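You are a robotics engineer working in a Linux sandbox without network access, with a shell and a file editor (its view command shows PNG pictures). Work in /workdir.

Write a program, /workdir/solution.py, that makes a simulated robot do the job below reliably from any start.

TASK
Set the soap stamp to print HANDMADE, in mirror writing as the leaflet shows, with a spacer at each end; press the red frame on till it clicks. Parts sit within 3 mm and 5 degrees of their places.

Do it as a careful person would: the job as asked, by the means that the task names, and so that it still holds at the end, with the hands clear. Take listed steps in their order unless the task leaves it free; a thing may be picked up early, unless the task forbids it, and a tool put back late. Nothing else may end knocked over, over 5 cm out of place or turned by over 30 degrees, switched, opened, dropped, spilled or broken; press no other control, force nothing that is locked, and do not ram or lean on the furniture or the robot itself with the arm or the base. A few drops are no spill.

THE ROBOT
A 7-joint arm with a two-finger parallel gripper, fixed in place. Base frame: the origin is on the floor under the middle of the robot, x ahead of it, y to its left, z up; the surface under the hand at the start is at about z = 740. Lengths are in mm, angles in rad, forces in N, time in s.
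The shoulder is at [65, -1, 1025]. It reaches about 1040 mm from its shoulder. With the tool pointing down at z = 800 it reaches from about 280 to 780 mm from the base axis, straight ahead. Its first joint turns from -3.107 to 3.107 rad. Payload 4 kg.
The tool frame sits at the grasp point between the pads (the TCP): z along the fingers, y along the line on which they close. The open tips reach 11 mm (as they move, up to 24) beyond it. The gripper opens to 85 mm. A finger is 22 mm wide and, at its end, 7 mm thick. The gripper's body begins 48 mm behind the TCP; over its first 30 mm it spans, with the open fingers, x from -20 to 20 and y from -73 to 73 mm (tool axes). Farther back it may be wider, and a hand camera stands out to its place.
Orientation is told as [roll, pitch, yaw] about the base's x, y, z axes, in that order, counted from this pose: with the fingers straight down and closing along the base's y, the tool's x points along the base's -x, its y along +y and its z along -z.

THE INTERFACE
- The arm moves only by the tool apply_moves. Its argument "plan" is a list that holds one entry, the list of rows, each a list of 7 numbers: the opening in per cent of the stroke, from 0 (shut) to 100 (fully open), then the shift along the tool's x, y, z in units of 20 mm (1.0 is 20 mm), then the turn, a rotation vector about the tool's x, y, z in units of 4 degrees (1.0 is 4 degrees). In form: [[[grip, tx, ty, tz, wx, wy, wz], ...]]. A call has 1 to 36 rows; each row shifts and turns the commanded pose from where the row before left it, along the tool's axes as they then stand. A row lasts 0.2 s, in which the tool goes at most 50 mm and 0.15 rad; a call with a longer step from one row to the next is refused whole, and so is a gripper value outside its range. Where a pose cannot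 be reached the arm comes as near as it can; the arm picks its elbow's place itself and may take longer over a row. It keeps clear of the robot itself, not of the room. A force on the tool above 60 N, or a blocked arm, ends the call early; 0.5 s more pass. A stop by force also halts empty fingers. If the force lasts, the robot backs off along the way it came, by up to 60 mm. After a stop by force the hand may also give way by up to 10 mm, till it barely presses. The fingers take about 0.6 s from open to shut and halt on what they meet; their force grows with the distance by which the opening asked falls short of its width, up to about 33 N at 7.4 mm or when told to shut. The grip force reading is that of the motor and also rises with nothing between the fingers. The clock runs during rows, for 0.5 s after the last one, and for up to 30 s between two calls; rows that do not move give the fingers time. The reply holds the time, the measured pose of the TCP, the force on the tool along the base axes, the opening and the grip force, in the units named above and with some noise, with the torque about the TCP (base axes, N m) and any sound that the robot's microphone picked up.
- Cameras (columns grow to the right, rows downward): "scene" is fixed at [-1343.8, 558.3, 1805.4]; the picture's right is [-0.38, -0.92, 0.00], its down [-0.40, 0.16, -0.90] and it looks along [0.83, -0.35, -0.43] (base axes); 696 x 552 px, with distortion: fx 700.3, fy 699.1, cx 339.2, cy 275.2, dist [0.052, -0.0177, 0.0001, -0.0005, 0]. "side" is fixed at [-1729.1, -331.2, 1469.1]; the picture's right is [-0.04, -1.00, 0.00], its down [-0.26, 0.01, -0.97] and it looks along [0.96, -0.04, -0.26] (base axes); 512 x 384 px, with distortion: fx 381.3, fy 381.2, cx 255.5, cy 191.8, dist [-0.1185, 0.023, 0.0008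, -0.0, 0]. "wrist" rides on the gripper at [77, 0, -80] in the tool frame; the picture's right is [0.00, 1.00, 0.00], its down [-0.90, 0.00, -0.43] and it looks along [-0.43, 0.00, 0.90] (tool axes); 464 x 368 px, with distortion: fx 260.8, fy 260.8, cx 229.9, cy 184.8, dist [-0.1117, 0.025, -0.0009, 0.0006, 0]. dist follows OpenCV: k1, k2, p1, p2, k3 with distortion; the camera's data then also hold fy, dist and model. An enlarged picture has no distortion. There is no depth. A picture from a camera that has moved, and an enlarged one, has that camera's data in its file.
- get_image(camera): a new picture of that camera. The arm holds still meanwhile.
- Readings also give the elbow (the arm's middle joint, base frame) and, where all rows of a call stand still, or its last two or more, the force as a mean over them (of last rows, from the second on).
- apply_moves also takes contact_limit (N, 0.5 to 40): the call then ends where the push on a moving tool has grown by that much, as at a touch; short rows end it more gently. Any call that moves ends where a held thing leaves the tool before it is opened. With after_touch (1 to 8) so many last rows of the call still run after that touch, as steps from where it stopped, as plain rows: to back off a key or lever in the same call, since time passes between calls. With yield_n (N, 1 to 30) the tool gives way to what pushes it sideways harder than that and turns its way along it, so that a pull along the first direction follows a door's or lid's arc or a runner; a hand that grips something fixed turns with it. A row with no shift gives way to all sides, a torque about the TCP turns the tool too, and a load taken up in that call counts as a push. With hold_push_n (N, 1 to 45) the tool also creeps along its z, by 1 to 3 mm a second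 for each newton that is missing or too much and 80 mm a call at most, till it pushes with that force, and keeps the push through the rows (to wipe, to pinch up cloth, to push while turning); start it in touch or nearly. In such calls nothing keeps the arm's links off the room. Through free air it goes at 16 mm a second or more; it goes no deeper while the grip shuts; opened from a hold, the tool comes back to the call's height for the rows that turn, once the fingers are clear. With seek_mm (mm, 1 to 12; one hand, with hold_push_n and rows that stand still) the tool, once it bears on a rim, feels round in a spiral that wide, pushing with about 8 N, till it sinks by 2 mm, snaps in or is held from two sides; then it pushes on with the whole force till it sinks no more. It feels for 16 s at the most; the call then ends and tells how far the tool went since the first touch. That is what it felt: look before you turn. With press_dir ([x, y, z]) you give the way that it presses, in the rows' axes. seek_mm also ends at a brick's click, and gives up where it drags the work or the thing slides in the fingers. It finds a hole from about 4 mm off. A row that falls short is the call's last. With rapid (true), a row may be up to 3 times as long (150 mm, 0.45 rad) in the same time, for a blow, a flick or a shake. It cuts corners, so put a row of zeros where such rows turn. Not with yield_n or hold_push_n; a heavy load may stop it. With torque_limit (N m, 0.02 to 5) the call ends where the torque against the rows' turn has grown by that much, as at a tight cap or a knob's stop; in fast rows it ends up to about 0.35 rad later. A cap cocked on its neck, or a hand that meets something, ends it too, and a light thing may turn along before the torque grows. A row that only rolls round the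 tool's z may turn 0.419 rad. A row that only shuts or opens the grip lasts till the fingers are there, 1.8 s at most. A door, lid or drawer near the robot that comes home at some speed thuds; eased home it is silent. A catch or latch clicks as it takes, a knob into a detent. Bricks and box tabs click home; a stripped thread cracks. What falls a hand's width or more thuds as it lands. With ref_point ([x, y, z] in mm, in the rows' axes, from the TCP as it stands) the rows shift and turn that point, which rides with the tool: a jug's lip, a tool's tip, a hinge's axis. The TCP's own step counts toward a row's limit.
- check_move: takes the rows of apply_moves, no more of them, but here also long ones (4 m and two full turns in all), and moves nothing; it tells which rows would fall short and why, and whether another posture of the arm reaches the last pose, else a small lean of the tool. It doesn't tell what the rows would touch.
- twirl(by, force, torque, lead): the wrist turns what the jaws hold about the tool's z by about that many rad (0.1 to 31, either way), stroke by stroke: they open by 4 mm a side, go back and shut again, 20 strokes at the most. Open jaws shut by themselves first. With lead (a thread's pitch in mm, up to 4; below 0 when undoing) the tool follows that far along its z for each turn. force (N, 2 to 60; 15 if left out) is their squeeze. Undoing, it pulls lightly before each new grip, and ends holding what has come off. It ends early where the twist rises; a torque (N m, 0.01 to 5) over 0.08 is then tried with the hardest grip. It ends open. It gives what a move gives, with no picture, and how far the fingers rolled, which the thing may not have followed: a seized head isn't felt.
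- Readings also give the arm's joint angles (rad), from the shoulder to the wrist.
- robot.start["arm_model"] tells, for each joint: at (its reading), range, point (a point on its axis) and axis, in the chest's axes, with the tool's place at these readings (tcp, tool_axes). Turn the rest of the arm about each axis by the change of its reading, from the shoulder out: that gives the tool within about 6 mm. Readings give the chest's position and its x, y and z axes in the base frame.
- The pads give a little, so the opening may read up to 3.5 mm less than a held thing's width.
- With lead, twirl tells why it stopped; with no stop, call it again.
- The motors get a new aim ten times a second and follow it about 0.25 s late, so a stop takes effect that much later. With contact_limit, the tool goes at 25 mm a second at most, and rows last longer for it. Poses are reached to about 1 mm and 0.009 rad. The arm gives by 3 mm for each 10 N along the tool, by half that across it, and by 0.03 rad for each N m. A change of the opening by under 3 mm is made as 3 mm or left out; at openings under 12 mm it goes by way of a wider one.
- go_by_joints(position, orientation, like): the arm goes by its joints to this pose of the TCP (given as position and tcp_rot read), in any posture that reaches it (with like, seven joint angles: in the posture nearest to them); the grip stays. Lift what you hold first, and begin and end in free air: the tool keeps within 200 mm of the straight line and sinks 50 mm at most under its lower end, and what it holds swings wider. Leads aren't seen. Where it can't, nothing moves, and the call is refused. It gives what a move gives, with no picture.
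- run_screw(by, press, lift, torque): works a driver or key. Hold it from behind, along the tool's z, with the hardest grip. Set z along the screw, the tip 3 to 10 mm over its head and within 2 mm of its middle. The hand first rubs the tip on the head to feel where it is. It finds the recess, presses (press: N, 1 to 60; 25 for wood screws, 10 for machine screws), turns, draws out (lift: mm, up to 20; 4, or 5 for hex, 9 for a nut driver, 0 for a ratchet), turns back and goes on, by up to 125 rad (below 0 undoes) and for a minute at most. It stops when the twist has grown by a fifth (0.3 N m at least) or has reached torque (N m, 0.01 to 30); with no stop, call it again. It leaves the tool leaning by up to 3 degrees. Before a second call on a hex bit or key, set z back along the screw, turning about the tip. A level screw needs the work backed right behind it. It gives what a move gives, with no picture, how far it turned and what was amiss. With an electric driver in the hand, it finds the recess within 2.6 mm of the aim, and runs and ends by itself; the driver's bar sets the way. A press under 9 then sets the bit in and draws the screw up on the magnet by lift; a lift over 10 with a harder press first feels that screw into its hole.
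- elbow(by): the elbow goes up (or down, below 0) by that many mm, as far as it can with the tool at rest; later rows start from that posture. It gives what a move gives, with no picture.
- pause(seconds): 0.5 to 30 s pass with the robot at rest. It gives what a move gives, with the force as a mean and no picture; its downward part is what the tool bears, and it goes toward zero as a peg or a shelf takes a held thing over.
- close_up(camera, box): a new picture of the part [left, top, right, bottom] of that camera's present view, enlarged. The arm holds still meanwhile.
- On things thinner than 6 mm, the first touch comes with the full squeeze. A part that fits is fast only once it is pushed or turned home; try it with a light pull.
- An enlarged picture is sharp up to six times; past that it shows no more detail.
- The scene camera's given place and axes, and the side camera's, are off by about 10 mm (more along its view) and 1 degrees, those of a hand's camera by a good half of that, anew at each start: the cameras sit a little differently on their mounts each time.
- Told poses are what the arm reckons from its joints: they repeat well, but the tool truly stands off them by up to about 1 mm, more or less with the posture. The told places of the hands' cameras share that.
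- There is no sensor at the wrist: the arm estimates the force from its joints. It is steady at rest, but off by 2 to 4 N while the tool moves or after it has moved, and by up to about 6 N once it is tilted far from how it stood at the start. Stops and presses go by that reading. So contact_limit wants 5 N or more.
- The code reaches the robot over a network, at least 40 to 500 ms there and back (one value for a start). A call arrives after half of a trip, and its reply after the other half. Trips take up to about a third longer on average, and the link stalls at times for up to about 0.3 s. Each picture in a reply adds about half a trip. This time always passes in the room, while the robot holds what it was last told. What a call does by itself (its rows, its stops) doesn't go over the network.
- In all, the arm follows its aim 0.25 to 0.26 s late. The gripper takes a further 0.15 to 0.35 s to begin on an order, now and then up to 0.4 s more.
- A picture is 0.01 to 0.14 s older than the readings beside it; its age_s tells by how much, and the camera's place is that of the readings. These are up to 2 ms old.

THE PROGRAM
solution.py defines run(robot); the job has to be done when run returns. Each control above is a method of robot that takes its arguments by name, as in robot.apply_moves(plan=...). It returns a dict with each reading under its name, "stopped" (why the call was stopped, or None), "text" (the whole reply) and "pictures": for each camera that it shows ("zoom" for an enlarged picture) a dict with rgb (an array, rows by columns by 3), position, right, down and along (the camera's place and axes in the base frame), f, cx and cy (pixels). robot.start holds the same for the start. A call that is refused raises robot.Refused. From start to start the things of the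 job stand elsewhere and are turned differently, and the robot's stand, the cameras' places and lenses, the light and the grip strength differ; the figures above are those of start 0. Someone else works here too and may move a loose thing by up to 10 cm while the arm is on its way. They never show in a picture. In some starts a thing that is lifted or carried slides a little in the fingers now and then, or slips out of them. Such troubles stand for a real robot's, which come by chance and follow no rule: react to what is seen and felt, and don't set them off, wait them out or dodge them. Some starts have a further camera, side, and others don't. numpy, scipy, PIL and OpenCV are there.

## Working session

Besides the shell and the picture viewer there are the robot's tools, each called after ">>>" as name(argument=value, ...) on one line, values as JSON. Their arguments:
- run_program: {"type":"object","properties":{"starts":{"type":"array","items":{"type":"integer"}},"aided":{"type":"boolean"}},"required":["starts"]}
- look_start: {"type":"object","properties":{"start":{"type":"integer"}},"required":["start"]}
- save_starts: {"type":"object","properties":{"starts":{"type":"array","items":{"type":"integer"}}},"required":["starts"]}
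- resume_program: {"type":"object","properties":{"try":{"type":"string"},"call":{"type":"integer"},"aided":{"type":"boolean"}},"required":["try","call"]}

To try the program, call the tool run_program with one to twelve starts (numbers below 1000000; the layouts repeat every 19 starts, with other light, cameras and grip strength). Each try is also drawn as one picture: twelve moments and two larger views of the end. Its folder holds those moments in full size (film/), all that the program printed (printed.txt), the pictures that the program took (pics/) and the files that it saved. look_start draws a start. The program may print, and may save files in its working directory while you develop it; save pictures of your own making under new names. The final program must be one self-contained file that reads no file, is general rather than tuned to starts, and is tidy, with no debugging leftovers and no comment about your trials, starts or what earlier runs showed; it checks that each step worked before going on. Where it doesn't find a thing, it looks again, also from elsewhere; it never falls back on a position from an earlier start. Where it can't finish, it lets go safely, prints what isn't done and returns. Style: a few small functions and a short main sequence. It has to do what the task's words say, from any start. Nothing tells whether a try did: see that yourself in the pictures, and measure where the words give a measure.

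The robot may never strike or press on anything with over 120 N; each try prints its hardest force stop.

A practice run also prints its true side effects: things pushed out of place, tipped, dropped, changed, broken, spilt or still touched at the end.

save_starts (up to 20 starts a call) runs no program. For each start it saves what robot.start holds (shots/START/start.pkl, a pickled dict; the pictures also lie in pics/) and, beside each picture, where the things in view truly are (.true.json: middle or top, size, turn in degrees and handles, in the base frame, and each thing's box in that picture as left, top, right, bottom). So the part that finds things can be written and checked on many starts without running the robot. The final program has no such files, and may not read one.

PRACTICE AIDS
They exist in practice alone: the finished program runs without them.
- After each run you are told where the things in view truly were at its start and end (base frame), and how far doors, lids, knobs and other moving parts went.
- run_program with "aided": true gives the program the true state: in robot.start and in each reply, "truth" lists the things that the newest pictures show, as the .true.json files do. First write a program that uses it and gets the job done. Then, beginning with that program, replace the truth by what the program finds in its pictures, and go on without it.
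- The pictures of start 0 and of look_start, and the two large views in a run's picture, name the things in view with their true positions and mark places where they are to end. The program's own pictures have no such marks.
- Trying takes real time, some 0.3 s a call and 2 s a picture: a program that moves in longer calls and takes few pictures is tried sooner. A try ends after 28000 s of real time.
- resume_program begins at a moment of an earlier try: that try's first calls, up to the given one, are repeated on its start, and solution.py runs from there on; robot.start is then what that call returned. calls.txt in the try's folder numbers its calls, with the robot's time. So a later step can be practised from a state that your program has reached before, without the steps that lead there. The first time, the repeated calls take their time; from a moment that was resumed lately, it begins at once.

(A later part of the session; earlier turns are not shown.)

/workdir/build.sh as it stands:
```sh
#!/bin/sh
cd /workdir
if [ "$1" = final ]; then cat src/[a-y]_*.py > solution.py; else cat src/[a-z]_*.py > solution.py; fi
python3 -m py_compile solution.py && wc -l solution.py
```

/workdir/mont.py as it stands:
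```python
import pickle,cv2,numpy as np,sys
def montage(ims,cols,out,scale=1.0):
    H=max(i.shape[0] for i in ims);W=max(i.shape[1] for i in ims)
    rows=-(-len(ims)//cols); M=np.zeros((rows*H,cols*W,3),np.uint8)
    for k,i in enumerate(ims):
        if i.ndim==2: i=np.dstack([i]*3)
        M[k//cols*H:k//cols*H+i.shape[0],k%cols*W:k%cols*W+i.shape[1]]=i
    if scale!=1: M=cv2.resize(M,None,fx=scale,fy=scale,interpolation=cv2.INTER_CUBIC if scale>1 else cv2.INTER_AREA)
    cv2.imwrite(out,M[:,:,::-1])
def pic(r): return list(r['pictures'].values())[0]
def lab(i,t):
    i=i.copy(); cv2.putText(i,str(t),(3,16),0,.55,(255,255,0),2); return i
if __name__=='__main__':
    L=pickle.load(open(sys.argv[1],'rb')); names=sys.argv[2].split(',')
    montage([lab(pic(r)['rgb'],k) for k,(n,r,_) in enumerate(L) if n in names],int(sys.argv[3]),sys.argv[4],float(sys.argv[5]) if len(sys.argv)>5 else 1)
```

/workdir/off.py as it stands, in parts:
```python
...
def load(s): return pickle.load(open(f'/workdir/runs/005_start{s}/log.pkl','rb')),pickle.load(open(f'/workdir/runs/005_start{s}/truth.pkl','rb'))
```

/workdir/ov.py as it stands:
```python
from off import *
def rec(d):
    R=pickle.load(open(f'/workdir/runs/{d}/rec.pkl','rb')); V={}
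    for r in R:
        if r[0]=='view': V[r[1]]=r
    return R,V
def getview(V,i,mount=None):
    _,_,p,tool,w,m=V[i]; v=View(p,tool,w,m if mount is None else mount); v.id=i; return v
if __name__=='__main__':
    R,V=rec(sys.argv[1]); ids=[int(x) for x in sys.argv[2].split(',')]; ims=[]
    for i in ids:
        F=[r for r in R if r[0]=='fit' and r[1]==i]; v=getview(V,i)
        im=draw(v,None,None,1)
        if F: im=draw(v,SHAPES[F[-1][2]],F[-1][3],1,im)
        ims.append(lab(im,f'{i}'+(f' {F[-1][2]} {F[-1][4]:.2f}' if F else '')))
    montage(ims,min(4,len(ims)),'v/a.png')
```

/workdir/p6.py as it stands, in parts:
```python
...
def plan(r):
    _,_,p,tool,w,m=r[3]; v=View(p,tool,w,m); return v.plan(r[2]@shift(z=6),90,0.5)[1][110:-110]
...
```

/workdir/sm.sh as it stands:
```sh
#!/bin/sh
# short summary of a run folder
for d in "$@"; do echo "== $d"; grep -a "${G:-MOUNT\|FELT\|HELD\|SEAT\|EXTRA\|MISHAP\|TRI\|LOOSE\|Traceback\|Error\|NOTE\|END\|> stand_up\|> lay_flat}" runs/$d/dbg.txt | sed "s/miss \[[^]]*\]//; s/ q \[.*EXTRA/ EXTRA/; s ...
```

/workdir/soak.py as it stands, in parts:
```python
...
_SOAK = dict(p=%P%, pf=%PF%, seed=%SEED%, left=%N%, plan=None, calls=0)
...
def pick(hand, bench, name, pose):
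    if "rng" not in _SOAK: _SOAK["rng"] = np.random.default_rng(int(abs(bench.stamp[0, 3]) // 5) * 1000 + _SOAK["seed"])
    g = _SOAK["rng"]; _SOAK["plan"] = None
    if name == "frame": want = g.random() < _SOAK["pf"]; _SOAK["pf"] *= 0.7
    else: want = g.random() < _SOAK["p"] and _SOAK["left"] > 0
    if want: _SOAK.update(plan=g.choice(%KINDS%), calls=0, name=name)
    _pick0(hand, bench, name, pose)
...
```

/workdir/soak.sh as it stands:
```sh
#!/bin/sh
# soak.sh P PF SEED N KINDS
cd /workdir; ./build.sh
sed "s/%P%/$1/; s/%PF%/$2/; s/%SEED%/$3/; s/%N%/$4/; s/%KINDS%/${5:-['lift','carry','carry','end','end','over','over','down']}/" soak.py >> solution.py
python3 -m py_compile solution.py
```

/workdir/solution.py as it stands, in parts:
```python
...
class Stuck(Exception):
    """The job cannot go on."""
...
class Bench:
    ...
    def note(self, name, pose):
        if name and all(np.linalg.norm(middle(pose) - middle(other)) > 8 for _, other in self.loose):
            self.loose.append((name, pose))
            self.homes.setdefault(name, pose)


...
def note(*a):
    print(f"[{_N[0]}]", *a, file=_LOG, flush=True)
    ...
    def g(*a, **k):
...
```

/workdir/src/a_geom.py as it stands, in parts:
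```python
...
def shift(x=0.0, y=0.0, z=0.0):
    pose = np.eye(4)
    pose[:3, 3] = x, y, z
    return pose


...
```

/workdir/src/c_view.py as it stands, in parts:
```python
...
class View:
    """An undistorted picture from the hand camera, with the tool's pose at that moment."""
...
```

```bash
cd /workdir && cat p6.py; cat off.py; cat p5.py | head -30
```

```text
from off import *
A=pickle.load(open('rev.pkl','rb'))
def plan(r):
    _,_,p,tool,w,m=r[3]; v=View(p,tool,w,m); return v.plan(r[2]@shift(z=6),90,0.5)[1][110:-110]
def edges(p):
    g=np.gradient(p.mean(2)); return np.float32(np.hypot(*g))
def change(a,b):
    ea,eb=edges(a),edges(b); k=np.ones((5,5))
    new=np.maximum(ea-1.5*cv2.dilate(eb,k),eb-1.5*cv2.dilate(ea,k))
    m=np.float32(new>TH)
    return m,cv2.blur(m,(41,41))
TH=float(sys.argv[1]); ims=[]
for d,a in A.items():
    ref={}; out=[]
    for r in a[:24]:
        p=plan(r); 
        if r[1] not in ref: ref[r[1]]=(p,len(r[4])); continue
        m,s=change(p,ref[r[1]][0]); extra=len(r[4])-ref[r[1]][1]
        out.append('%d:%d:%.3f'%(r[0],extra,s.max()))
        if d[:3]=='013' and len(ims)<24 and (d!='013_start4' or r[0]<200):
            im=np.uint8(np.clip(np.exp(p)-8,0,255)); im[m>0]=(255,0,255); ims.append(lab(np.ascontiguousarray(im),f'{d[4:]} {r[0]} {extra} {s.max():.2f}'))
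    print(d,*out)
montage(ims,5,'v/a.png')
import sys,pickle,time,numpy as np,cv2
from mont import *
np.set_printoptions(precision=2,suppress=True,linewidth=200)
import glob
for f in sorted(glob.glob('/workdir/src/[a-g]_*.py')): exec(open(f).read())
def mkview(r,l,mount=None):
    p=dict(pic(r))
    if 'dist' in p:
        K=np.array([[p['f'],0,p['cx']-.5],[0,p['f'],p['cy']-.5],[0,0,1]]); p['rgb']=cv2.undistort(p['rgb'],K,np.array(p['dist']))
    A=np.array([p['right'],p['down'],p['along']]).T; u,_,v=np.linalg.svd(A); T=np.eye(4); T[:3,:3]=u@v@NOMINAL_MOUNT[:3,:3].T; T[:3,3]=l['position']
    V=View(p,T,l['width'],NOMINAL_MOUNT if mount is None else mount); V.rgb=p['rgb']; return V
def draw(v,shape,pose,z=2,im=None):
    if im is None:
        im=cv2.resize(np.uint8(np.clip(255*((np.exp(v.log)-8).clip(0)/255)**.8,0,255)),None,fx=z,fy=z,interpolation=cv2.INTER_CUBIC)
    if shape is not None:
        for q in v.outline(shape,pose)[1]: cv2.circle(im,tuple(np.int32(((q+.5)*z-.5)*16)),14,(255,0,255),-1,cv2.LINE_AA,4)
    return im
STARTS=(0,2,3,4,5,6,7,8,9,10,11,12)
def load(s): return pickle.load(open(f'/workdir/runs/005_start{s}/log.pkl','rb')),pickle.load(open(f'/workdir/runs/005_start{s}/truth.pkl','rb'))
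from ov import *
import re,os
def reviews(d):
    R,V=rec(d); T={r[1]:r[2] for r in R if r[0]=='truth'}
    L=open(f'runs/{d}/dbg.txt').read().split('\n'); out=[]
    ns=[int(re.match(r'\[(\d+)',l)[1]) for l in L if '> review' in l]
    for n in ns:
        st=[r for r in R if r[0]=='state' and r[1]==n][-1][2]
        f=min((r for r in R if r[0]=='fit' and r[2]=='stamp' and r[1]>n),key=lambda r:r[1])
        stamp=f[3]; on=[]
        for t in T[f[1]] or []:
            if 'block' in t['name'] and 'stamp' not in t['name'] or 'spacer' in t['name']:
                p=carry(inv(stamp),t['centre'])
                if abs(p[0])<85 and abs(p[1])<35: on.append((t['name'].split()[1],p))
        out.append((f[1],st['count'],stamp,V[f[1]],on))
    return out
if __name__=='__main__':
    A={d:reviews(d) for d in sorted(os.listdir('runs')) if d[:3] in ('012','013')}
    pickle.dump(A,open('rev.pkl','wb'))
    for d,a in A.items(): print(d,[(r[0],r[1],len(r[4])) for r in a][:22])
```

```bash
cd /workdir && cat > p8.py <<'EOF'
from off import *
A=pickle.load(open('rev.pkl','rb'))
def ed(r):
    _,_,p,tool,w,m=r[3]; v=View(p,tool,w,m)
    colours=v.plan(r[2]@shift(z=6),100,0.5)[1]
    return np.hypot(*np.gradient(colours.mean(2)))[120:-120]
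for d,a in A.items():
    ref={}; out=[]
    for r in a[:24]:
        e=ed(r)
        if r[1] not in ref: ref[r[1]]=(e,len(r[4])); continue
        pair=e,ref[r[1]][0]
        novelty = np.maximum(*(a - 1.5 * cv2.dilate(b, np.ones((5, 5))) for a, b in (pair, pair[::-1])))
        change=cv2.GaussianBlur(np.float32(novelty > 0.012), (0, 0), 14)
        out.append('%d:%d:%.3f'%(r[0],len(r[4])-ref[r[1]][1],change.max()))
    if out: print(d,*out)
EOF
python3 p8.py
```

```text
012_start11 325:0:0.002
012_start5 164:0:0.047
012_start9 337:0:0.004 394:0:0.020
013_start0 91:1:0.349 217:0:0.007 343:0:0.017 397:0:0.405
013_start2 62:1:0.128 81:2:0.209
013_start4 60:1:0.234 161:0:0.033 184:1:0.348 235:1:0.418 331:0:0.155 361:1:0.405 437:0:0.154 501:0:0.165 573:0:0.181 641:0:0.191 719:0:0.173 787:0:0.177 861:0:0.154 933:0:0.179 1005:0:0.202 1077:0:0.207 1147:0:0.204 1217:0:0.179 1285:0:0.188 1353:0:0.169 1423:0:0.188 1495:0:0.205
013_start6 50:0:0.005 123:1:0.458 176:1:0.504 199:1:0.527 302:1:0.493 326:1:0.487
```

```bash
cd /workdir && python3 - <<'EOF'
s=open('soak.py').read()
s=s.replace('''else: want = g.random() < _SOAK["p"] and _SOAK["left"] > 0''','''else: want = g.random() < _SOAK["p"] and _SOAK["left"] > 0 and (%ONLY% in (None, name))''')
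s+='''
class _Enough(BaseException): pass
_review0, _tidy0 = review, tidy_up
def review(hand, bench):
    _review0(hand, bench)
    if bench.count >= %STOP%: note("NOTE enough"); raise Stuck("practice stop")
def tidy_up(hand, bench):
    _SOAK["n"] = _SOAK.get("n", 0) + 1
    if _SOAK["n"] > %N% + 6: note("NOTE too many"); raise Stuck("practice cap")
    _tidy0(hand, bench)
'''
open('soak.py','w').write(s)
s=open('soak.sh').read()
s=s.replace('s/%N%/$4/;','s/%N%/$4/; s/%ONLY%/${ONLY:-None}/; s/%STOP%/${STOP:-99}/;')
open('soak.sh','w').write(s)
EOF
ONLY="'spacer'" STOP=1 ./soak.sh 1 0 21 3 "['end','over','over','down']" && tail -12 solution.py
```

```text
1195 solution.py
    return r
_Spy.apply_moves = _apply

class _Enough(BaseException): pass
_review0, _tidy0 = review, tidy_up
def review(hand, bench):
    _review0(hand, bench)
    if bench.count >= 1: note("NOTE enough"); raise Stuck("practice stop")
def tidy_up(hand, bench):
    _SOAK["n"] = _SOAK.get("n", 0) + 1
    if _SOAK["n"] > 3 + 6: note("NOTE too many"); raise Stuck("practice cap")
    _tidy0(hand, bench)
```

>>> run_program(starts=[0,2,7,14], aided=true)

```text
start 0: the program ran to its end; ended at 622 s after 280 calls; force stops 0; side effects: none; picture: runs/014_start0/film.png
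truly, at the start (base frame, mm): steel stamp block middle [389.0, 411.0, 755.0], turned 54.0 degrees; letter e block middle [568.0, 228.0, 756.0], turned -34.0 degrees; letter d block middle [538.0, 183.0, 756.0], turned -34.0 degrees; letter a block middle [608.0, 136.0, 756.0], turned -34.0 degrees; letter m block middle [499.0, 274.0, 756.0], turned -34.0 degrees; letter d block middle [638.0, 181.0, 756.0], turned -34.0 degrees; letter n block middle [469.0, 230.0, 756.0], turned -34.0 degrees; letter a block middle [603.0, 204.0, 756.0], turned -34.0 degrees; letter h block middle [573.0, 159.0, 756.0], turned -34.0 degrees; blank spacer middle [167.0, 492.0, 755.0], turned -50.0 degrees; blank spacer middle [206.0, 446.0, 755.0], turned -50.0 degrees; red keeper frame middle [228.0, 505.0, 749.0], turned -50.0 degrees; frame tray middle [209.0, 489.0, 745.0], turned -50.0 degrees; washcloth middle [41.0, 702.0, 761.0], its own corners [[114.0, 695.0, 743.0], [9.0, 676.0, 743.0], [-89.0, 733.0, 749.0], [127.0, 793.0, 745.0]], 40% lying open
truly, at the end (base frame, mm): steel stamp block middle [389.0, 411.0, 755.0], turned 54.0 degrees; letter e block middle [568.0, 228.0, 756.0], turned -34.0 degrees; letter d block middle [538.0, 183.0, 756.0], turned -34.0 degrees; letter a block middle [608.0, 136.0, 756.0], turned -34.0 degrees; letter m block middle [499.0, 274.0, 756.0], turned -34.0 degrees; letter d block middle [638.0, 181.0, 756.0], turned -34.0 degrees; letter n block middle [469.0, 230.0, 756.0], turned -34.0 degrees; letter a block middle [603.0, 204.0, 756.0], turned -34.0 degrees; letter h block middle [573.0, 159.0, 756.0], turned -34.0 degrees; blank spacer middle [421.0, 455.0, 765.0], turned 54.0 degrees; blank spacer middle [206.0, 446.0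, 755.0], turned -50.0 degrees; red keeper frame middle [228.0, 505.0, 749.0], turned -50.0 degrees; frame tray middle [209.0, 489.0, 745.0], turned -50.0 degrees; letter l block middle [534.0, 251.0, 756.0], turned -34.0 degrees; letter t block middle [503.0, 206.0, 756.0], turned -34.0 degrees; leaflet middle [558.0, 587.0, 873.0], turned -38.0 degrees
Trying again: a part slipped out of the fingers
Trying again: a part slipped out of the fingers
Trying again: a part slipped out of the fingers
Not done: practice stop; 1 of 10 blocks are set and the frame is not on

start 2: the program ran to its end; ended at 705 s after 299 calls; force stops 0; side effects: none; picture: runs/014_start2/film.png
truly, at the start (base frame, mm): steel stamp block middle [486.0, 402.0, 755.0], turned 48.0 degrees; letter e block middle [660.0, 253.0, 756.0], turned -45.0 degrees; letter d block middle [622.0, 215.0, 756.0], turned -45.0 degrees; letter a block middle [682.0, 156.0, 756.0], turned -45.0 degrees; letter m block middle [601.0, 313.0, 756.0], turned -45.0 degrees; letter d block middle [720.0, 194.0, 756.0], turned -45.0 degrees; letter n block middle [563.0, 274.0, 756.0], turned -45.0 degrees; letter a block middle [690.0, 223.0, 756.0], turned -45.0 degrees; letter h block middle [652.0, 185.0, 756.0], turned -45.0 degrees; blank spacer middle [257.0, 534.0, 755.0], turned -50.0 degrees; blank spacer middle [295.0, 487.0, 755.0], turned -50.0 degrees; red keeper frame middle [318.0, 546.0, 749.0], turned -50.0 degrees; frame tray middle [299.0, 530.0, 745.0], turned -50.0 degrees; letter t block middle [593.0, 245.0, 756.0], turned -45.0 degrees; letter l block middle [631.0, 283.0, 756.0], turned -45.0 degrees; type tray middle [641.0, 234.0, 745.0], turned -45.0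 degrees
truly, at the end (base frame, mm): steel stamp block middle [486.0, 402.0, 755.0], turned 48.0 degrees; letter e block middle [660.0, 253.0, 756.0], turned -45.0 degrees; letter d block middle [622.0, 215.0, 756.0], turned -45.0 degrees; letter a block middle [682.0, 156.0, 756.0], turned -45.0 degrees; letter m block middle [601.0, 313.0, 756.0], turned -45.0 degrees; letter d block middle [720.0, 194.0, 756.0], turned -45.0 degrees; letter n block middle [563.0, 274.0, 756.0], turned -45.0 degrees; letter a block middle [690.0, 223.0, 756.0], turned -45.0 degrees; letter h block middle [652.0, 185.0, 756.0], turned -45.0 degrees; blank spacer middle [257.0, 534.0, 755.0], turned -50.0 degrees; blank spacer middle [522.0, 443.0, 765.0], turned -132.0 degrees; red keeper frame middle [318.0, 546.0, 749.0], turned -50.0 degrees; letter t block middle [593.0, 245.0, 756.0], turned -45.0 degrees; letter l block middle [631.0, 283.0, 756.0], turned -45.0 degrees; frame tray middle [299.0, 530.0, 745.0], turned -50.0 degrees; type tray middle [641.0, 234.0, 745.0], turned -45.0 degrees
Trying again: a part slipped out of the fingers
Trying again: a part slipped out of the fingers
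Trying again: a part slipped out of the fingers
Trying again: a part slipped out of the fingers
Not done: practice stop; 1 of 10 blocks are set and the frame is not on

start 7: the program ran to its end; ended at 486 s after 230 calls; force stops 0; side effects: none; picture: runs/014_start7/film.png
truly, at the start (base frame, mm): steel stamp block middle [468.0, 321.0, 755.0], turned 38.0 degrees; letter e block middle [658.0, 174.0, 756.0], turned -53.0 degrees; letter d block middle [615.0, 141.0, 756.0], turned -53.0 degrees; letter a block middle [666.0, 75.0, 756.0], turned -53.0 degrees; letter m block middle [607.0, 241.0, 756.0], turned -53.0 degrees; letter d block middle [709.0, 108.0, 756.0], turned -53.0 degrees; letter n block middle [564.0, 208.0, 756.0], turned -53.0 degrees; letter a block middle [684.0, 141.0, 756.0], turned -53.0 degrees; letter h block middle [641.0, 108.0, 756.0], turned -53.0 degrees; blank spacer middle [303.0, 484.0, 755.0], turned -36.0 degrees; blank spacer middle [351.0, 448.0, 755.0], turned -36.0 degrees; red keeper frame middle [359.0, 511.0, 749.0], turned -36.0 degrees; frame tray middle [345.0, 490.0, 745.0], turned -36.0 degrees
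truly, at the end (base frame, mm): steel stamp block middle [468.0, 321.0, 755.0], turned 38.0 degrees; letter e block middle [658.0, 174.0, 756.0], turned -53.0 degrees; letter d block middle [615.0, 141.0, 756.0], turned -53.0 degrees; letter a block middle [666.0, 75.0, 756.0], turned -53.0 degrees; letter m block middle [607.0, 241.0, 756.0], turned -53.0 degrees; letter d block middle [709.0, 108.0, 756.0], turned -53.0 degrees; letter n block middle [564.0, 208.0, 756.0], turned -53.0 degrees; letter a block middle [684.0, 141.0, 756.0], turned -53.0 degrees; letter h block middle [641.0, 108.0, 756.0], turned -53.0 degrees; blank spacer middle [303.0, 484.0, 755.0], turned -36.0 degrees; blank spacer middle [511.0, 355.0, 765.0], turned -141.0 degrees; red keeper frame middle [359.0, 511.0, 749.0], turned -36.0 degrees; letter t block middle [590.0, 175.0, 756.0], turned -53.0 degrees; letter l block middle [633.0, 208.0, 756.0], turned -53.0 degrees; frame tray middle [345.0, 490.0, 745.0], turned -36.0 degrees; type tray middle [637.0, 158.0, 745.0], turned -53.0 degrees
Trying again: a part slipped out of the fingers
Trying again: a part slipped out of the fingers
Trying again: a part slipped out of the fingers
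Not done: practice stop; 1 of 10 blocks are set and the frame is not on

start 14: the program ran to its end; ended at 608 s after 270 calls; force stops 0; side effects: none; picture: runs/014_start14/film.png
truly, at the start (base frame, mm): steel stamp block middle [417.0, 472.0, 755.0], turned -134.0 degrees; letter e block middle [564.0, 283.0, 756.0], turned -45.0 degrees; letter d block middle [526.0, 244.0, 756.0], turned -45.0 degrees; letter a block middle [585.0, 185.0, 756.0], turned -45.0 degrees; letter m block middle [505.0, 342.0, 756.0], turned -45.0 degrees; letter d block middle [623.0, 223.0, 756.0], turned -45.0 degrees; letter n block middle [466.0, 304.0, 756.0], turned -45.0 degrees; letter a block middle [594.0, 253.0, 756.0], turned -45.0 degrees; letter h block middle [555.0, 215.0, 756.0], turned -45.0 degrees; blank spacer middle [188.0, 652.0, 755.0], turned -59.0 degrees; blank spacer middle [219.0, 601.0, 755.0], turned -59.0 degrees; red keeper frame middle [251.0, 655.0, 749.0], turned -59.0 degrees; frame tray middle [229.0, 642.0, 745.0], turned -59.0 degrees; washcloth middle [41.0, 772.0, 761.0], its own corners [[114.0, 765.0, 743.0], [9.0, 746.0, 743.0], [-89.0, 804.0, 749.0], [127.0, 864.0, 745.0]], 40% lying open
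truly, at the end (base frame, mm): steel stamp block middle [359.0, 483.0, 755.0], turned -138.0 degrees; letter e block middle [564.0, 283.0, 756.0], turned -45.0 degrees; letter d block middle [526.0, 244.0, 756.0], turned -45.0 degrees; letter a block middle [585.0, 185.0, 756.0], turned -45.0 degrees; letter m block middle [505.0, 342.0, 756.0], turned -45.0 degrees; letter d block middle [623.0, 223.0, 756.0], turned -45.0 degrees; letter n block middle [466.0, 304.0, 756.0], turned -45.0 degrees; letter a block middle [594.0, 253.0, 756.0], turned -45.0 degrees; letter h block middle [555.0, 215.0, 756.0], turned -45.0 degrees; blank spacer middle [188.0, 652.0, 755.0], turned -59.0 degrees; blank spacer middle [396.0, 516.0, 760.0], turned -139.0 degrees; red keeper frame middle [251.0, 655.0, 749.0], turned -59.0 degrees; frame tray middle [229.0, 642.0, 745.0], turned -59.0 degrees; leaflet middle [631.0, 637.0, 873.0], turned -30.0 degrees; letter l block middle [534.0, 312.0, 756.0], turned -45.0 degrees; letter t block middle [496.0, 274.0, 756.0], turned -45.0 degrees
Trying again: a part slipped out of the fingers
Trying again: the fingers missed a part
Trying again: the fingers missed a part
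Trying again: something is in the fingers' way
Trying again: the fingers missed a part
Trying again: something is in the fingers' way
Trying again: the fingers missed a part
Trying again: the fingers missed a part
Trying again: something is in the fingers' way
Trying again: something is in the fingers' way
Not done: practice cap; 0 of 10 blocks are set and the frame is not on
```

```bash
cd /workdir; G='NOTE\|SEAT.*False\|EXTRA\|MISHAP\|TRI\|LOOSE\|Traceback\|Error\|END\|> stand_up\|> lay_flat\|> take' ./sm.sh 014_start14 014_start0 014_start2 014_start7
```

```text
== 014_start14
[49] > take [222.53 595.45 778.33 87.87 157.1 -0. ] [ 6. 0. 36.5 -0. -180. -0. ] 12.50 real 117
[58] NOTE DROP spacer over [392.9, 498.0, 819.5]
[59] MISHAP lower_onto a part slipped out of the fingers [392.9 498. 819.5]
[70] TRI [64, 66, 68, 70] [386.58 491.98 757.67] tilt 91 score 0.80
[70] LOOSE N M T L spacer block
[72] > stand_up [ 394.91 499.17 757.84 104.43 40.63 -103.94] real 181
[77] > take [386.24 491.69 786.06 74.76 163.32 1.29] [ -0. 11. 28.4 70.08 -68.02 68.02] 9 real 192
[83] MISHAP take the fingers missed a part [386.1 491.6 818.1]
[94] TRI [88, 90, 92, 94] [396.27 500.15 757.59] tilt 88 score 0.80
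[94] LOOSE N M T L spacer block
[96] > stand_up [ 404.45 507.49 757.25 101.04 38.8 -104.33] real 254
[101] > take [ 402.26 505.45 785.99 -168. -64.32 0.06] [ 2.99 -0. 28.74 0. -91.79 -0. ] 9 real 265
[107] MISHAP take the fingers missed a part [402.4 505.6 818.1]
[118] TRI [112, 114, 116, 118] [395.05 502.1 757.05] tilt 88 score 0.81
[118] LOOSE N M T L spacer block
[120] > stand_up [ 403.12 509.56 756.65 100.15 39.46 -104.12] real 318
[125] > take [ 395.85 502.84 786.43 -71.79 -164.11 3.04] [ -0. 11. 29.4 69.41 -69.09 69.09] 9 real 327
[127] move 13 7 [395.9 503.4 794.5] F [1.6, -2.1, 2.4] w 32.5 t 259.7 EXTRA ['stopped in row 9: the force on the tool changed by as much a']
[127] MISHAP take something is in the fingers' way [395.9 503.4 794.5]
[138] TRI [132, 134, 136, 138] [395.2 502.09 758.08] tilt 90 score 0.76
[138] LOOSE N M T L spacer block
[140] > stand_up [ 403.4 509.42 757.99 102.47 38.79 -103.09] real 377
[145] > take [401.06 507.54 786.48 167.88 64.1 0.18] [ 3. 0. 28.49 -0. -90.47 0. ] 9 real 388
[151] MISHAP take the fingers missed a part [400.5 507.7 817.6]
[167] TRI [161, 163, 165, 167] [390.64 511.68 757.16] tilt 89 score 0.81
[167] LOOSE N M T L spacer block
[169] > stand_up [ 398.88 518.96 757.05 102.58 39.71 -104.18] real 457
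[174] > take [ 390.85 511.87 786.56 -73.93 -163.87 0.79] [ 0. 11. 29.4 69.7 -68.62 68.62] 9 real 467
[176] move 13 7 [391.7 512.4 794. ] F [-0.3, -3.5, 0.6] w 32.8 t 379.2 EXTRA ['stopped in row 12: the force on the tool changed by as much ']
[176] MISHAP take something is in the fingers' way [391.7 512.4 794. ]
[187] TRI [181, 183, 185, 187] [390.46 511.75 757.94] tilt 90 score 0.78
[187] LOOSE N M T L spacer block
[189] > stand_up [ 398.72 519.01 757.91 103. 39.91 -104.05] real 509
[194] > take [389.22 513.32 787.34 163.85 -74.09 -0.13] [ 2. -11. 29.4 -68.79 -70.04 -70.04] 9 real 521
[196] move 13 7 [390.4 514.1 793.6] F [0.1, -2.9, 2.1] w 32.8 t 432.4 EXTRA ['stopped in row 13: the force on the tool changed by as much ']
[200] MISHAP take the fingers missed a part [389. 513. 819.2]
[213] TRI [207, 209, 211, 213] [389.51 510.49 757.88] tilt 89 score 0.78
[213] LOOSE N M T L spacer block
[215] > stand_up [ 397.95 517.55 757.78 103.59 37.48 -104.48] real 574
[220] > take [ 397.42 501.46 786.28 -76.08 -162.87 0.78] [ 12. 11. 28.4 69.21 -69.39 69.39] 9 real 584
[226] MISHAP take the fingers missed a part [398. 501.7 818.2]
[239] TRI [233, 235, 237, 239] [395.43 515.55 758.68] tilt 89 score 0.76
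[239] LOOSE N M T L spacer block
[241] > stand_up [ 403.77 522.72 758.54 102.94 37.72 -103.94] real 637
[246] > take [ 403.51 506.67 786.07 -74.99 -163.31 1.02] [ 12. 11. 27.4 69.08 -69.6 69.6 ] 9 real 646
[248] move 13 7 [403.5 507.1 793.5] F [1.5, -3.4, 3.2] w 33.2 t 549.1 EXTRA ['stopped in row 11: the force on the tool changed by as much ']
[248] MISHAP take something is in the fingers' way [403.5 507.1 793.5]
[259] TRI [253, 255, 257, 259] [395.8 515.37 757.65] tilt 89 score 0.80
[259] LOOSE N M T L spacer block
[261] > stand_up [ 404.13 522.55 757.42 102.37 38.6 -104.84] real 690
[266] > take [392.34 520.3 787.04 162.69 -74.49 -0.76] [ 6. -11. 29.4 -69.03 -69.67 -69.67] 9 real 700
[268] move 13 7 [392.7 521.1 794.2] F [-0.7, -3.8, 0.2] w 32.8 t 604.1 EXTRA ['stopped in row 11: the force on the tool changed by as much ']
[268] MISHAP take something is in the fingers' way [392.7 521.1 794.2]
[268] NOTE too many
[270] END real 706
== 014_start0
[55] > take [170.41 487.63 779. 75.52 163.39 -0. ] [ 6. 0. 36.5 -0. -180. -0. ] 12.50 real 126
[62] NOTE DROP spacer end [415.2, 448.2, 821.5]
[63] MISHAP insert a part slipped out of the fingers [415.2 448.2 821.5]
[76] TRI [68, 72, 74, 76] [365.43 445.93 745.85] tilt 89 score 0.86
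[76] LOOSE M L E T N D H A D A block
[82] TRI [70, 78, 80, 82] [364.97 444.4 756.65] tilt 60 score 0.33
[82] LOOSE M L E T N D H A D A block
[84] > stand_up [373.14 453.77 745.66 34.88 -84.06 36.06] real 221
[89] > take [ 361.47 450.46 772.24 -68.07 -166.23 1.41] [ -6. 11. 26.4 69.47 68.99 -68.99] 9 real 232
[110] TRI [104, 106, 108, 110] [301.86 304.02 745.16] tilt 89 score 0.87
[110] LOOSE M L E T N D H A D A block
[113] > take [286.2 316.33 765.8 140.18 -49.42 68.61] [ 2.65 -0. 37.16 0. -142.78 -0. ] 9 real 302
[134] TRI [128, 130, 132, 134] [305.4 301.31 750.57] tilt 1 score 0.85
[135] LOOSE M L E T N D H A D A spacer
[141] > take [310.31 297.32 774.9 59.61 169.84 -0. ] [ 6. 0. 36.5 -0. -180. -0. ] 12.50 real 377
[153] NOTE DROP spacer down [416.1, 448.3, 803.2]
[154] MISHAP lower_onto a part slipped out of the fingers [416.1 448.3 803.2]
[165] TRI [159, 161, 163, 165] [418.47 452.45 764.65] tilt 1 score 0.71
[165] LOOSE M L E T N D H A D A block
[167] > stand_up [ 418.57 452.51 753.65 0.78 0.03 -126.01] real 441
[172] > take [ 418.28 452.19 796.05 -170.67 55.46 -0.28] [ 0.05 -0. 42.4 -127.15 -127.15 0.29] 9 real 453
[193] TRI [187, 189, 191, 193] [302.68 303.15 750.34] tilt 0 score 0.85
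[194] LOOSE M L E T N D H A D A spacer
[200] > take [298.83 298.7 775.65 162.32 77.8 -0. ] [ 6. 0. 36.5 -0. -180. -0. ] 12.50 real 519
[212] NOTE DROP spacer down [415.7, 448.1, 802.4]
[213] MISHAP lower_onto a part slipped out of the fingers [415.7 448.1 802.4]
[224] TRI [218, 220, 222, 224] [418.55 451.85 764.72] tilt 1 score 0.69
[224] LOOSE M L E T N D H A D A block
[226] > stand_up [ 418.39 451.99 753.73 -0.46 1.28 -125.59] real 576
[231] > take [ 418.51 451.79 796.12 -171.26 54.98 -0.07] [ -0.21 -0. 42.4 126.73 126.73 1.21] 9 real 590
[252] TRI [246, 248, 250, 252] [303.44 303.1 750.36] tilt 0 score 0.86
[253] LOOSE M L E T N D H A D A spacer
[259] > take [299.27 298.06 774.54 162.55 77.32 -0. ] [ 6. 0. 36.5 -0. -180. -0. ] 12.50 real 653
[280] NOTE enough
[280] END real 681
== 014_start2
[46] > take [298.73 483.19 779.5 76.15 163.1 -0. ] [ 6. 0. 36.5 -0. -180. -0. ] 12.50 real 109
[53] move 12 [515.9 434.8 821.4] F [0.9, -0.8, -0.5] w 0.0 t 94.3 EXTRA ['stopped in row 12: the held thing left the tool; the command']
[53] MISHAP insert a part slipped out of the fingers [515.9 434.8 821.4]
[64] TRI [58, 60, 62, 64] [520.16 440.06 763.81] tilt 1 score 0.69
[64] LOOSE M L E N T D spacer block
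[66] > stand_up [ 520. 440.24 752.81 -0.43 1.5 -131.17] real 169
[71] > take [ 520.09 439.99 795.21 -168.34 63.25 -0.1 ] [ -0.24 -0. 42.4 126.66 126.66 1.36] 9 real 184
[92] TRI [86, 88, 90, 92] [385.08 307.49 750.2 ] tilt 1 score 0.81
[93] LOOSE M L E N T D spacer spacer
[99] > take [379.78 303.27 774.08 167. 67.16 -0. ] [ 6. 0. 36.5 -0. -180. -0. ] 12.50 real 264
[108] NOTE DROP spacer over [515.8, 437.0, 820.6]
[109] MISHAP lower_onto a part slipped out of the fingers [515.8 437. 820.6]
[122] TRI [114, 118, 120, 122] [522.45 439.23 767.89] tilt 24 score 0.76
[122] LOOSE M L E N T D spacer block
[128] TRI [116, 124, 126, 128] [542.7 441.84 780.72] tilt 164 score 0.31
[128] LOOSE M L E N T D spacer block
[130] > stand_up [519.11 442.17 757.83 22.48 10.1 48.24] real 363
[135] > take [522.41 439.18 798.29 63.11 168.53 0.17] [ 4.46 0. 40.46 -114.09 -114.09 24.16] 9 real 376
[156] TRI [150, 152, 154, 156] [391.03 301.83 750.11] tilt 0 score 0.81
[157] LOOSE M L E N T D spacer spacer
[163] > take [386.84 298.1 775.61 168.14 64.27 -0. ] [ 6. 0. 36.5 -0. -180. -0. ] 12.50 real 452
[175] NOTE DROP spacer down [516.9, 436.3, 802.3]
[176] MISHAP lower_onto a part slipped out of the fingers [516.9 436.3 802.3]
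[187] TRI [181, 183, 185, 187] [520.91 440.78 764.32] tilt 1 score 0.73
[187] LOOSE M L E N T D spacer block
[189] > stand_up [ 521.01 440.86 753.32 0.81 0.2 -131.58] real 511
[194] > take [ 520.67 440.51 795.72 -167.71 63.67 -0.36] [ 0.02 -0. 42.4 -127.22 -127.22 0.13] 9 real 527
[215] TRI [209, 211, 213, 215] [385.96 306.03 749.94] tilt 0 score 0.82
[216] LOOSE M L E N T D spacer spacer
[222] > take [381.5 301.98 774.87 167.31 66.39 -0. ] [ 6. 0. 36.5 -0. -180. -0. ] 12.50 real 599
[231] NOTE DROP spacer over [517.0, 436.5, 820.6]
[232] MISHAP lower_onto a part slipped out of the fingers [517. 436.5 820.6]
[243] TRI [237, 239, 241, 243] [520.7 440.97 764.34] tilt 1 score 0.74
[243] LOOSE M L E N T D spacer block
[245] > stand_up [ 520.86 441.02 753.34 1.09 -0.12 -131.03] real 658
[250] > take [ 520.43 440.66 795.73 -167.93 62.83 -0.41] [ 0.09 -0. 42.4 -127.06 -127.06 0.49] 9 real 672
[271] TRI [265, 267, 269, 271] [389.89 303.01 750.15] tilt 0 score 0.80
[272] LOOSE M L E N T D spacer spacer
[278] > take [385.22 299.13 774.87 167.51 65.88 -0. ] [ 6. 0. 36.5 -0. -180. -0. ] 12.50 real 734
[299] NOTE enough
[299] END real 771
== 014_start7
[35] > take [355.75 444.35 778.63 55.99 171.07 -0. ] [ 6. 0. 36.5 -0. -180. -0. ] 12.50 real 76
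[47] NOTE DROP spacer down [503.1, 349.1, 803.2]
[48] MISHAP lower_onto a part slipped out of the fingers [503.1 349.1 803.2]
[59] TRI [53, 55, 57, 59] [507.83 352.54 763.29] tilt 3 score 0.72
[59] LOOSE block
[61] > stand_up [ 507.98 351.9 752.31 -0.4 -4.52 -143.92] real 153
[66] > take [508.43 352.97 794.68 159.3 -81.19 -0.95] [ 0.61 0. 42.38 -125.68 -125.68 3.46] 9 real 167
[87] TRI [81, 83, 85, 87] [337.65 269.76 750.17] tilt 0 score 0.84
[88] LOOSE spacer
[94] > take [333.9 266.05 777.3 166.51 68.37 -0. ] [ 6. 0. 36.5 -0. -180. -0. ] 12.50 real 245
[106] NOTE DROP spacer down [503.1, 348.3, 807.2]
[107] MISHAP lower_onto a part slipped out of the fingers [503.1 348.3 807.2]
[118] TRI [112, 114, 116, 118] [507.23 351.68 764.35] tilt 1 score 0.69
[118] LOOSE block
[120] > stand_up [ 507.04 351.87 753.35 -0.78 1.62 -139.87] real 308
[125] > take [507.28 351.73 795.75 163.11 -75.84 -0.09] [ -0.26 0. 42.4 126.59 126.59 1.52] 9 real 321
[146] TRI [140, 142, 144, 146] [336.72 271.02 750.09] tilt 0 score 0.83
[147] LOOSE spacer
[153] > take [332.1 266.67 775.14 166.72 67.85 -0. ] [ 6. 0. 36.5 -0. -180. -0. ] 12.50 real 397
[162] NOTE DROP spacer over [502.8, 349.0, 819.8]
[163] MISHAP lower_onto a part slipped out of the fingers [502.8 349. 819.8]
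[174] TRI [168, 170, 172, 174] [505.59 350.61 764.74] tilt 1 score 0.73
[174] LOOSE block
[176] > stand_up [ 505.67 350.52 753.74 0.36 -0.78 -141.78] real 459
[181] > take [ 505.56 350.59 796.14 -161.88 78.57 -0.05] [ 0.12 -0. 42.4 -126.95 -126.95 0.72] 9 real 471
[202] TRI [196, 198, 200, 202] [335.66 269.9 749.95] tilt 1 score 0.83
[203] LOOSE spacer
[209] > take [331.34 265.4 774.95 166.65 68.03 -0. ] [ 6. 0. 36.5 -0. -180. -0. ] 12.50 real 538
[230] NOTE enough
[230] END real 574
```

```bash
cd /workdir && cat ov.py
```

```text
from off import *
def rec(d):
    R=pickle.load(open(f'/workdir/runs/{d}/rec.pkl','rb')); V={}
    for r in R:
        if r[0]=='view': V[r[1]]=r
    return R,V
def getview(V,i,mount=None):
    _,_,p,tool,w,m=V[i]; v=View(p,tool,w,m if mount is None else mount); v.id=i; return v
if __name__=='__main__':
    R,V=rec(sys.argv[1]); ids=[int(x) for x in sys.argv[2].split(',')]; ims=[]
    for i in ids:
        F=[r for r in R if r[0]=='fit' and r[1]==i]; v=getview(V,i)
        im=draw(v,None,None,1)
        if F: im=draw(v,SHAPES[F[-1][2]],F[-1][3],1,im)
        ims.append(lab(im,f'{i}'+(f' {F[-1][2]} {F[-1][4]:.2f}' if F else '')))
    montage(ims,min(4,len(ims)),'v/a.png')
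```

```bash
cd /workdir && grep -a "FELT\|MOUNT" runs/014_start14/dbg.txt; python3 ov.py 014_start14 64,66,68,70,112,114,116,118; python3 - <<'EOF'
import pickle,numpy as np
R=pickle.load(open('/workdir/runs/014_start14/rec.pkl','rb'))
for r in R:
    if r[0]=='truth' and r[1] in (64,70,88,112,132,161) and r[2]:
        for t in r[2]:
            if 'spacer' in t['name'] or 'stamp' in t['name']: print(r[1],{k:v for k,v in t.items() if k!='box'})
EOF
sed -n '/^\[96\] > stand_up/,/^\[107\] MISHAP/p' runs/014_start14/dbg.txt | cut -c1-200
```

```text
[26] FELT 762.3000000000001 seen 761.340793499259
[26] MOUNT [-1.29 -8.86 -1.92  0.26 -0.02  0.09] [ 417.64  471.6   762.3    -0.     -0.   -134.1 ]
64 {'name': 'steel stamp block', 'centre': [359.0, 467.0, 755.0], 'size': [160.0, 52.0, 31.0], 'yaw': -138.0, 'tilt': 0, 'foot_top_z': [740.0, 771.0]}
64 {'name': 'blank spacer', 'centre': [188.0, 652.0, 755.0], 'size': [12.0, 20.0, 22.0], 'yaw': -59.0, 'tilt': 0, 'foot_top_z': [744.0, 765.0]}
64 {'name': 'blank spacer', 'centre': [386.0, 492.0, 760.0], 'size': [12.0, 20.0, 22.0], 'yaw': 41.0, 'tilt': 90, 'foot_top_z': [754.0, 766.0]}
70 {'name': 'steel stamp block', 'centre': [359.0, 467.0, 755.0], 'size': [160.0, 52.0, 31.0], 'yaw': -138.0, 'tilt': 0, 'foot_top_z': [740.0, 771.0]}
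70 {'name': 'blank spacer', 'centre': [188.0, 652.0, 755.0], 'size': [12.0, 20.0, 22.0], 'yaw': -59.0, 'tilt': 0, 'foot_top_z': [744.0, 765.0]}
70 {'name': 'blank spacer', 'centre': [386.0, 492.0, 760.0], 'size': [12.0, 20.0, 22.0], 'yaw': 41.0, 'tilt': 90, 'foot_top_z': [754.0, 766.0]}
88 {'name': 'steel stamp block', 'centre': [359.0, 467.0, 755.0], 'size': [160.0, 52.0, 31.0], 'yaw': -138.0, 'tilt': 0, 'foot_top_z': [740.0, 771.0]}
88 {'name': 'blank spacer', 'centre': [188.0, 652.0, 755.0], 'size': [12.0, 20.0, 22.0], 'yaw': -59.0, 'tilt': 0, 'foot_top_z': [744.0, 765.0]}
88 {'name': 'blank spacer', 'centre': [396.0, 500.0, 760.0], 'size': [12.0, 20.0, 22.0], 'yaw': -138.0, 'tilt': 90, 'foot_top_z': [754.0, 766.0]}
112 {'name': 'steel stamp block', 'centre': [358.0, 469.0, 755.0], 'size': [160.0, 52.0, 31.0], 'yaw': -138.0, 'tilt': 0, 'foot_top_z': [740.0, 771.0]}
112 {'name': 'blank spacer', 'centre': [188.0, 652.0, 755.0], 'size': [12.0, 20.0, 22.0], 'yaw': -59.0, 'tilt': 0, 'foot_top_z': [744.0, 765.0]}
112 {'name': 'blank spacer', 'centre': [395.0, 502.0, 760.0], 'size': [12.0, 20.0, 22.0], 'yaw': -138.0, 'tilt': 90, 'foot_top_z': [754.0, 766.0]}
132 {'name': 'steel stamp block', 'centre': [358.0, 469.0, 755.0], 'size': [160.0, 52.0, 31.0], 'yaw': -138.0, 'tilt': 0, 'foot_top_z': [740.0, 771.0]}
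132 {'name': 'blank spacer', 'centre': [188.0, 652.0, 755.0], 'size': [12.0, 20.0, 22.0], 'yaw': -59.0, 'tilt': 0, 'foot_top_z': [744.0, 765.0]}
132 {'name': 'blank spacer', 'centre': [395.0, 502.0, 760.0], 'size': [12.0, 20.0, 22.0], 'yaw': -138.0, 'tilt': 90, 'foot_top_z': [754.0, 766.0]}
161 {'name': 'steel stamp block', 'centre': [354.0, 479.0, 755.0], 'size': [160.0, 52.0, 31.0], 'yaw': -138.0, 'tilt': 0, 'foot_top_z': [740.0, 771.0]}
161 {'name': 'blank spacer', 'centre': [188.0, 652.0, 755.0], 'size': [12.0, 20.0, 22.0], 'yaw': -59.0, 'tilt': 0, 'foot_top_z': [744.0, 765.0]}
161 {'name': 'blank spacer', 'centre': [390.0, 512.0, 760.0], 'size': [12.0, 20.0, 22.0], 'yaw': -139.0, 'tilt': 90, 'foot_top_z': [754.0, 766.0]}
[96] > stand_up   [ 404.45  507.49  757.25  101.04   38.8  -104.33] real 254
[97]   move 5  [326.5 357.  948. ] miss [ 0.03 -0.76  0.3  -0.17  0.11  0.15] F [1.5, -3.4, 0.1] w 85.2 t 190.1 q [ 7 95 -3 61 98]
[98] < free_place   = [275.39 354.99 738.3    0.     0.     0.  ]
[99]   move 15  [402.3 505.4 890.7] miss [-0.   -0.01  0.29 -0.12 -0.17 -0.31] F [0.6, -2.2, 0.5] w 27.2 t 196.1 q [ 31  62 -24  74   1]
[100]   move 2  [402.1 505.4 891. ] miss [-0.15 -0.14 -0.01 -0.12 -0.17 -0.42] F [0.5, -2.3, 0.5] w 27.2 t 197.4 q [ 31  62 -24  74   1]
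[101]   move 3  [402.4 505.5 821.1] miss [ 0.14 -0.01 -0.11  0.29  0.12  0.09] F [0.2, -3.6, 0.2] w 27.2 t 198.8 q [ 30  67 -28  65   3]
[101] > take   [ 402.26  505.45  785.99 -168.    -64.32    0.06] [  2.99  -0.    28.74   0.   -91.79  -0.  ] 9 real 265
[102]   move 7 7 [401.8 505.6 799.8] miss [-0.26 -0.44  0.19  0.29  0.12  0.09] F [-0.5, -2.5, 0.1] w 27.2 t 201.0 q [ 30  68 -28  63   4]
[103]   move 13 7 [402.3 506.3 787.2] miss [ 0.6  -0.61 -1.21  0.17  0.06  0.21] F [1.3, -3.3, 4.0] w 27.2 t 204.4 q [ 29  68 -28  61   4]
[104]   move 4  [402.3 506.1 787.2] miss [ 0.46 -0.46 -1.21  0.17  0.06  0.21] F [2.0, -3.8, 4.0] w 27.2 t 206.0 q [ 29  68 -28  61   4]
[105]   move 3  [405.4 506.  793.9] miss [ 2.71  1.67 -7.91  0.17  0.8   0.26] F [2.3, -5.1, 12.1] w 0.0 t 208.0 q [ 29  69 -28  61   4]
[106]   move 3  [405.3 506.2 793.3] miss [ 2.76  1.46 -7.31  0.17  0.92  0.26] F [1.7, -3.0, 1.8] w 26.8 t 210.3 q [ 29  69 -28  61   4]
[107]   move 5  [402.4 505.6 818.1] miss [ 0.21 -0.08 -0.11  0.29  0.11 -0.19] F [3.0, -3.0, -0.8] w 26.8 t 212.1 q [ 29  67 -27  64   3]
[107] MISHAP take the fingers missed a part [402.4 505.6 818.1]
```

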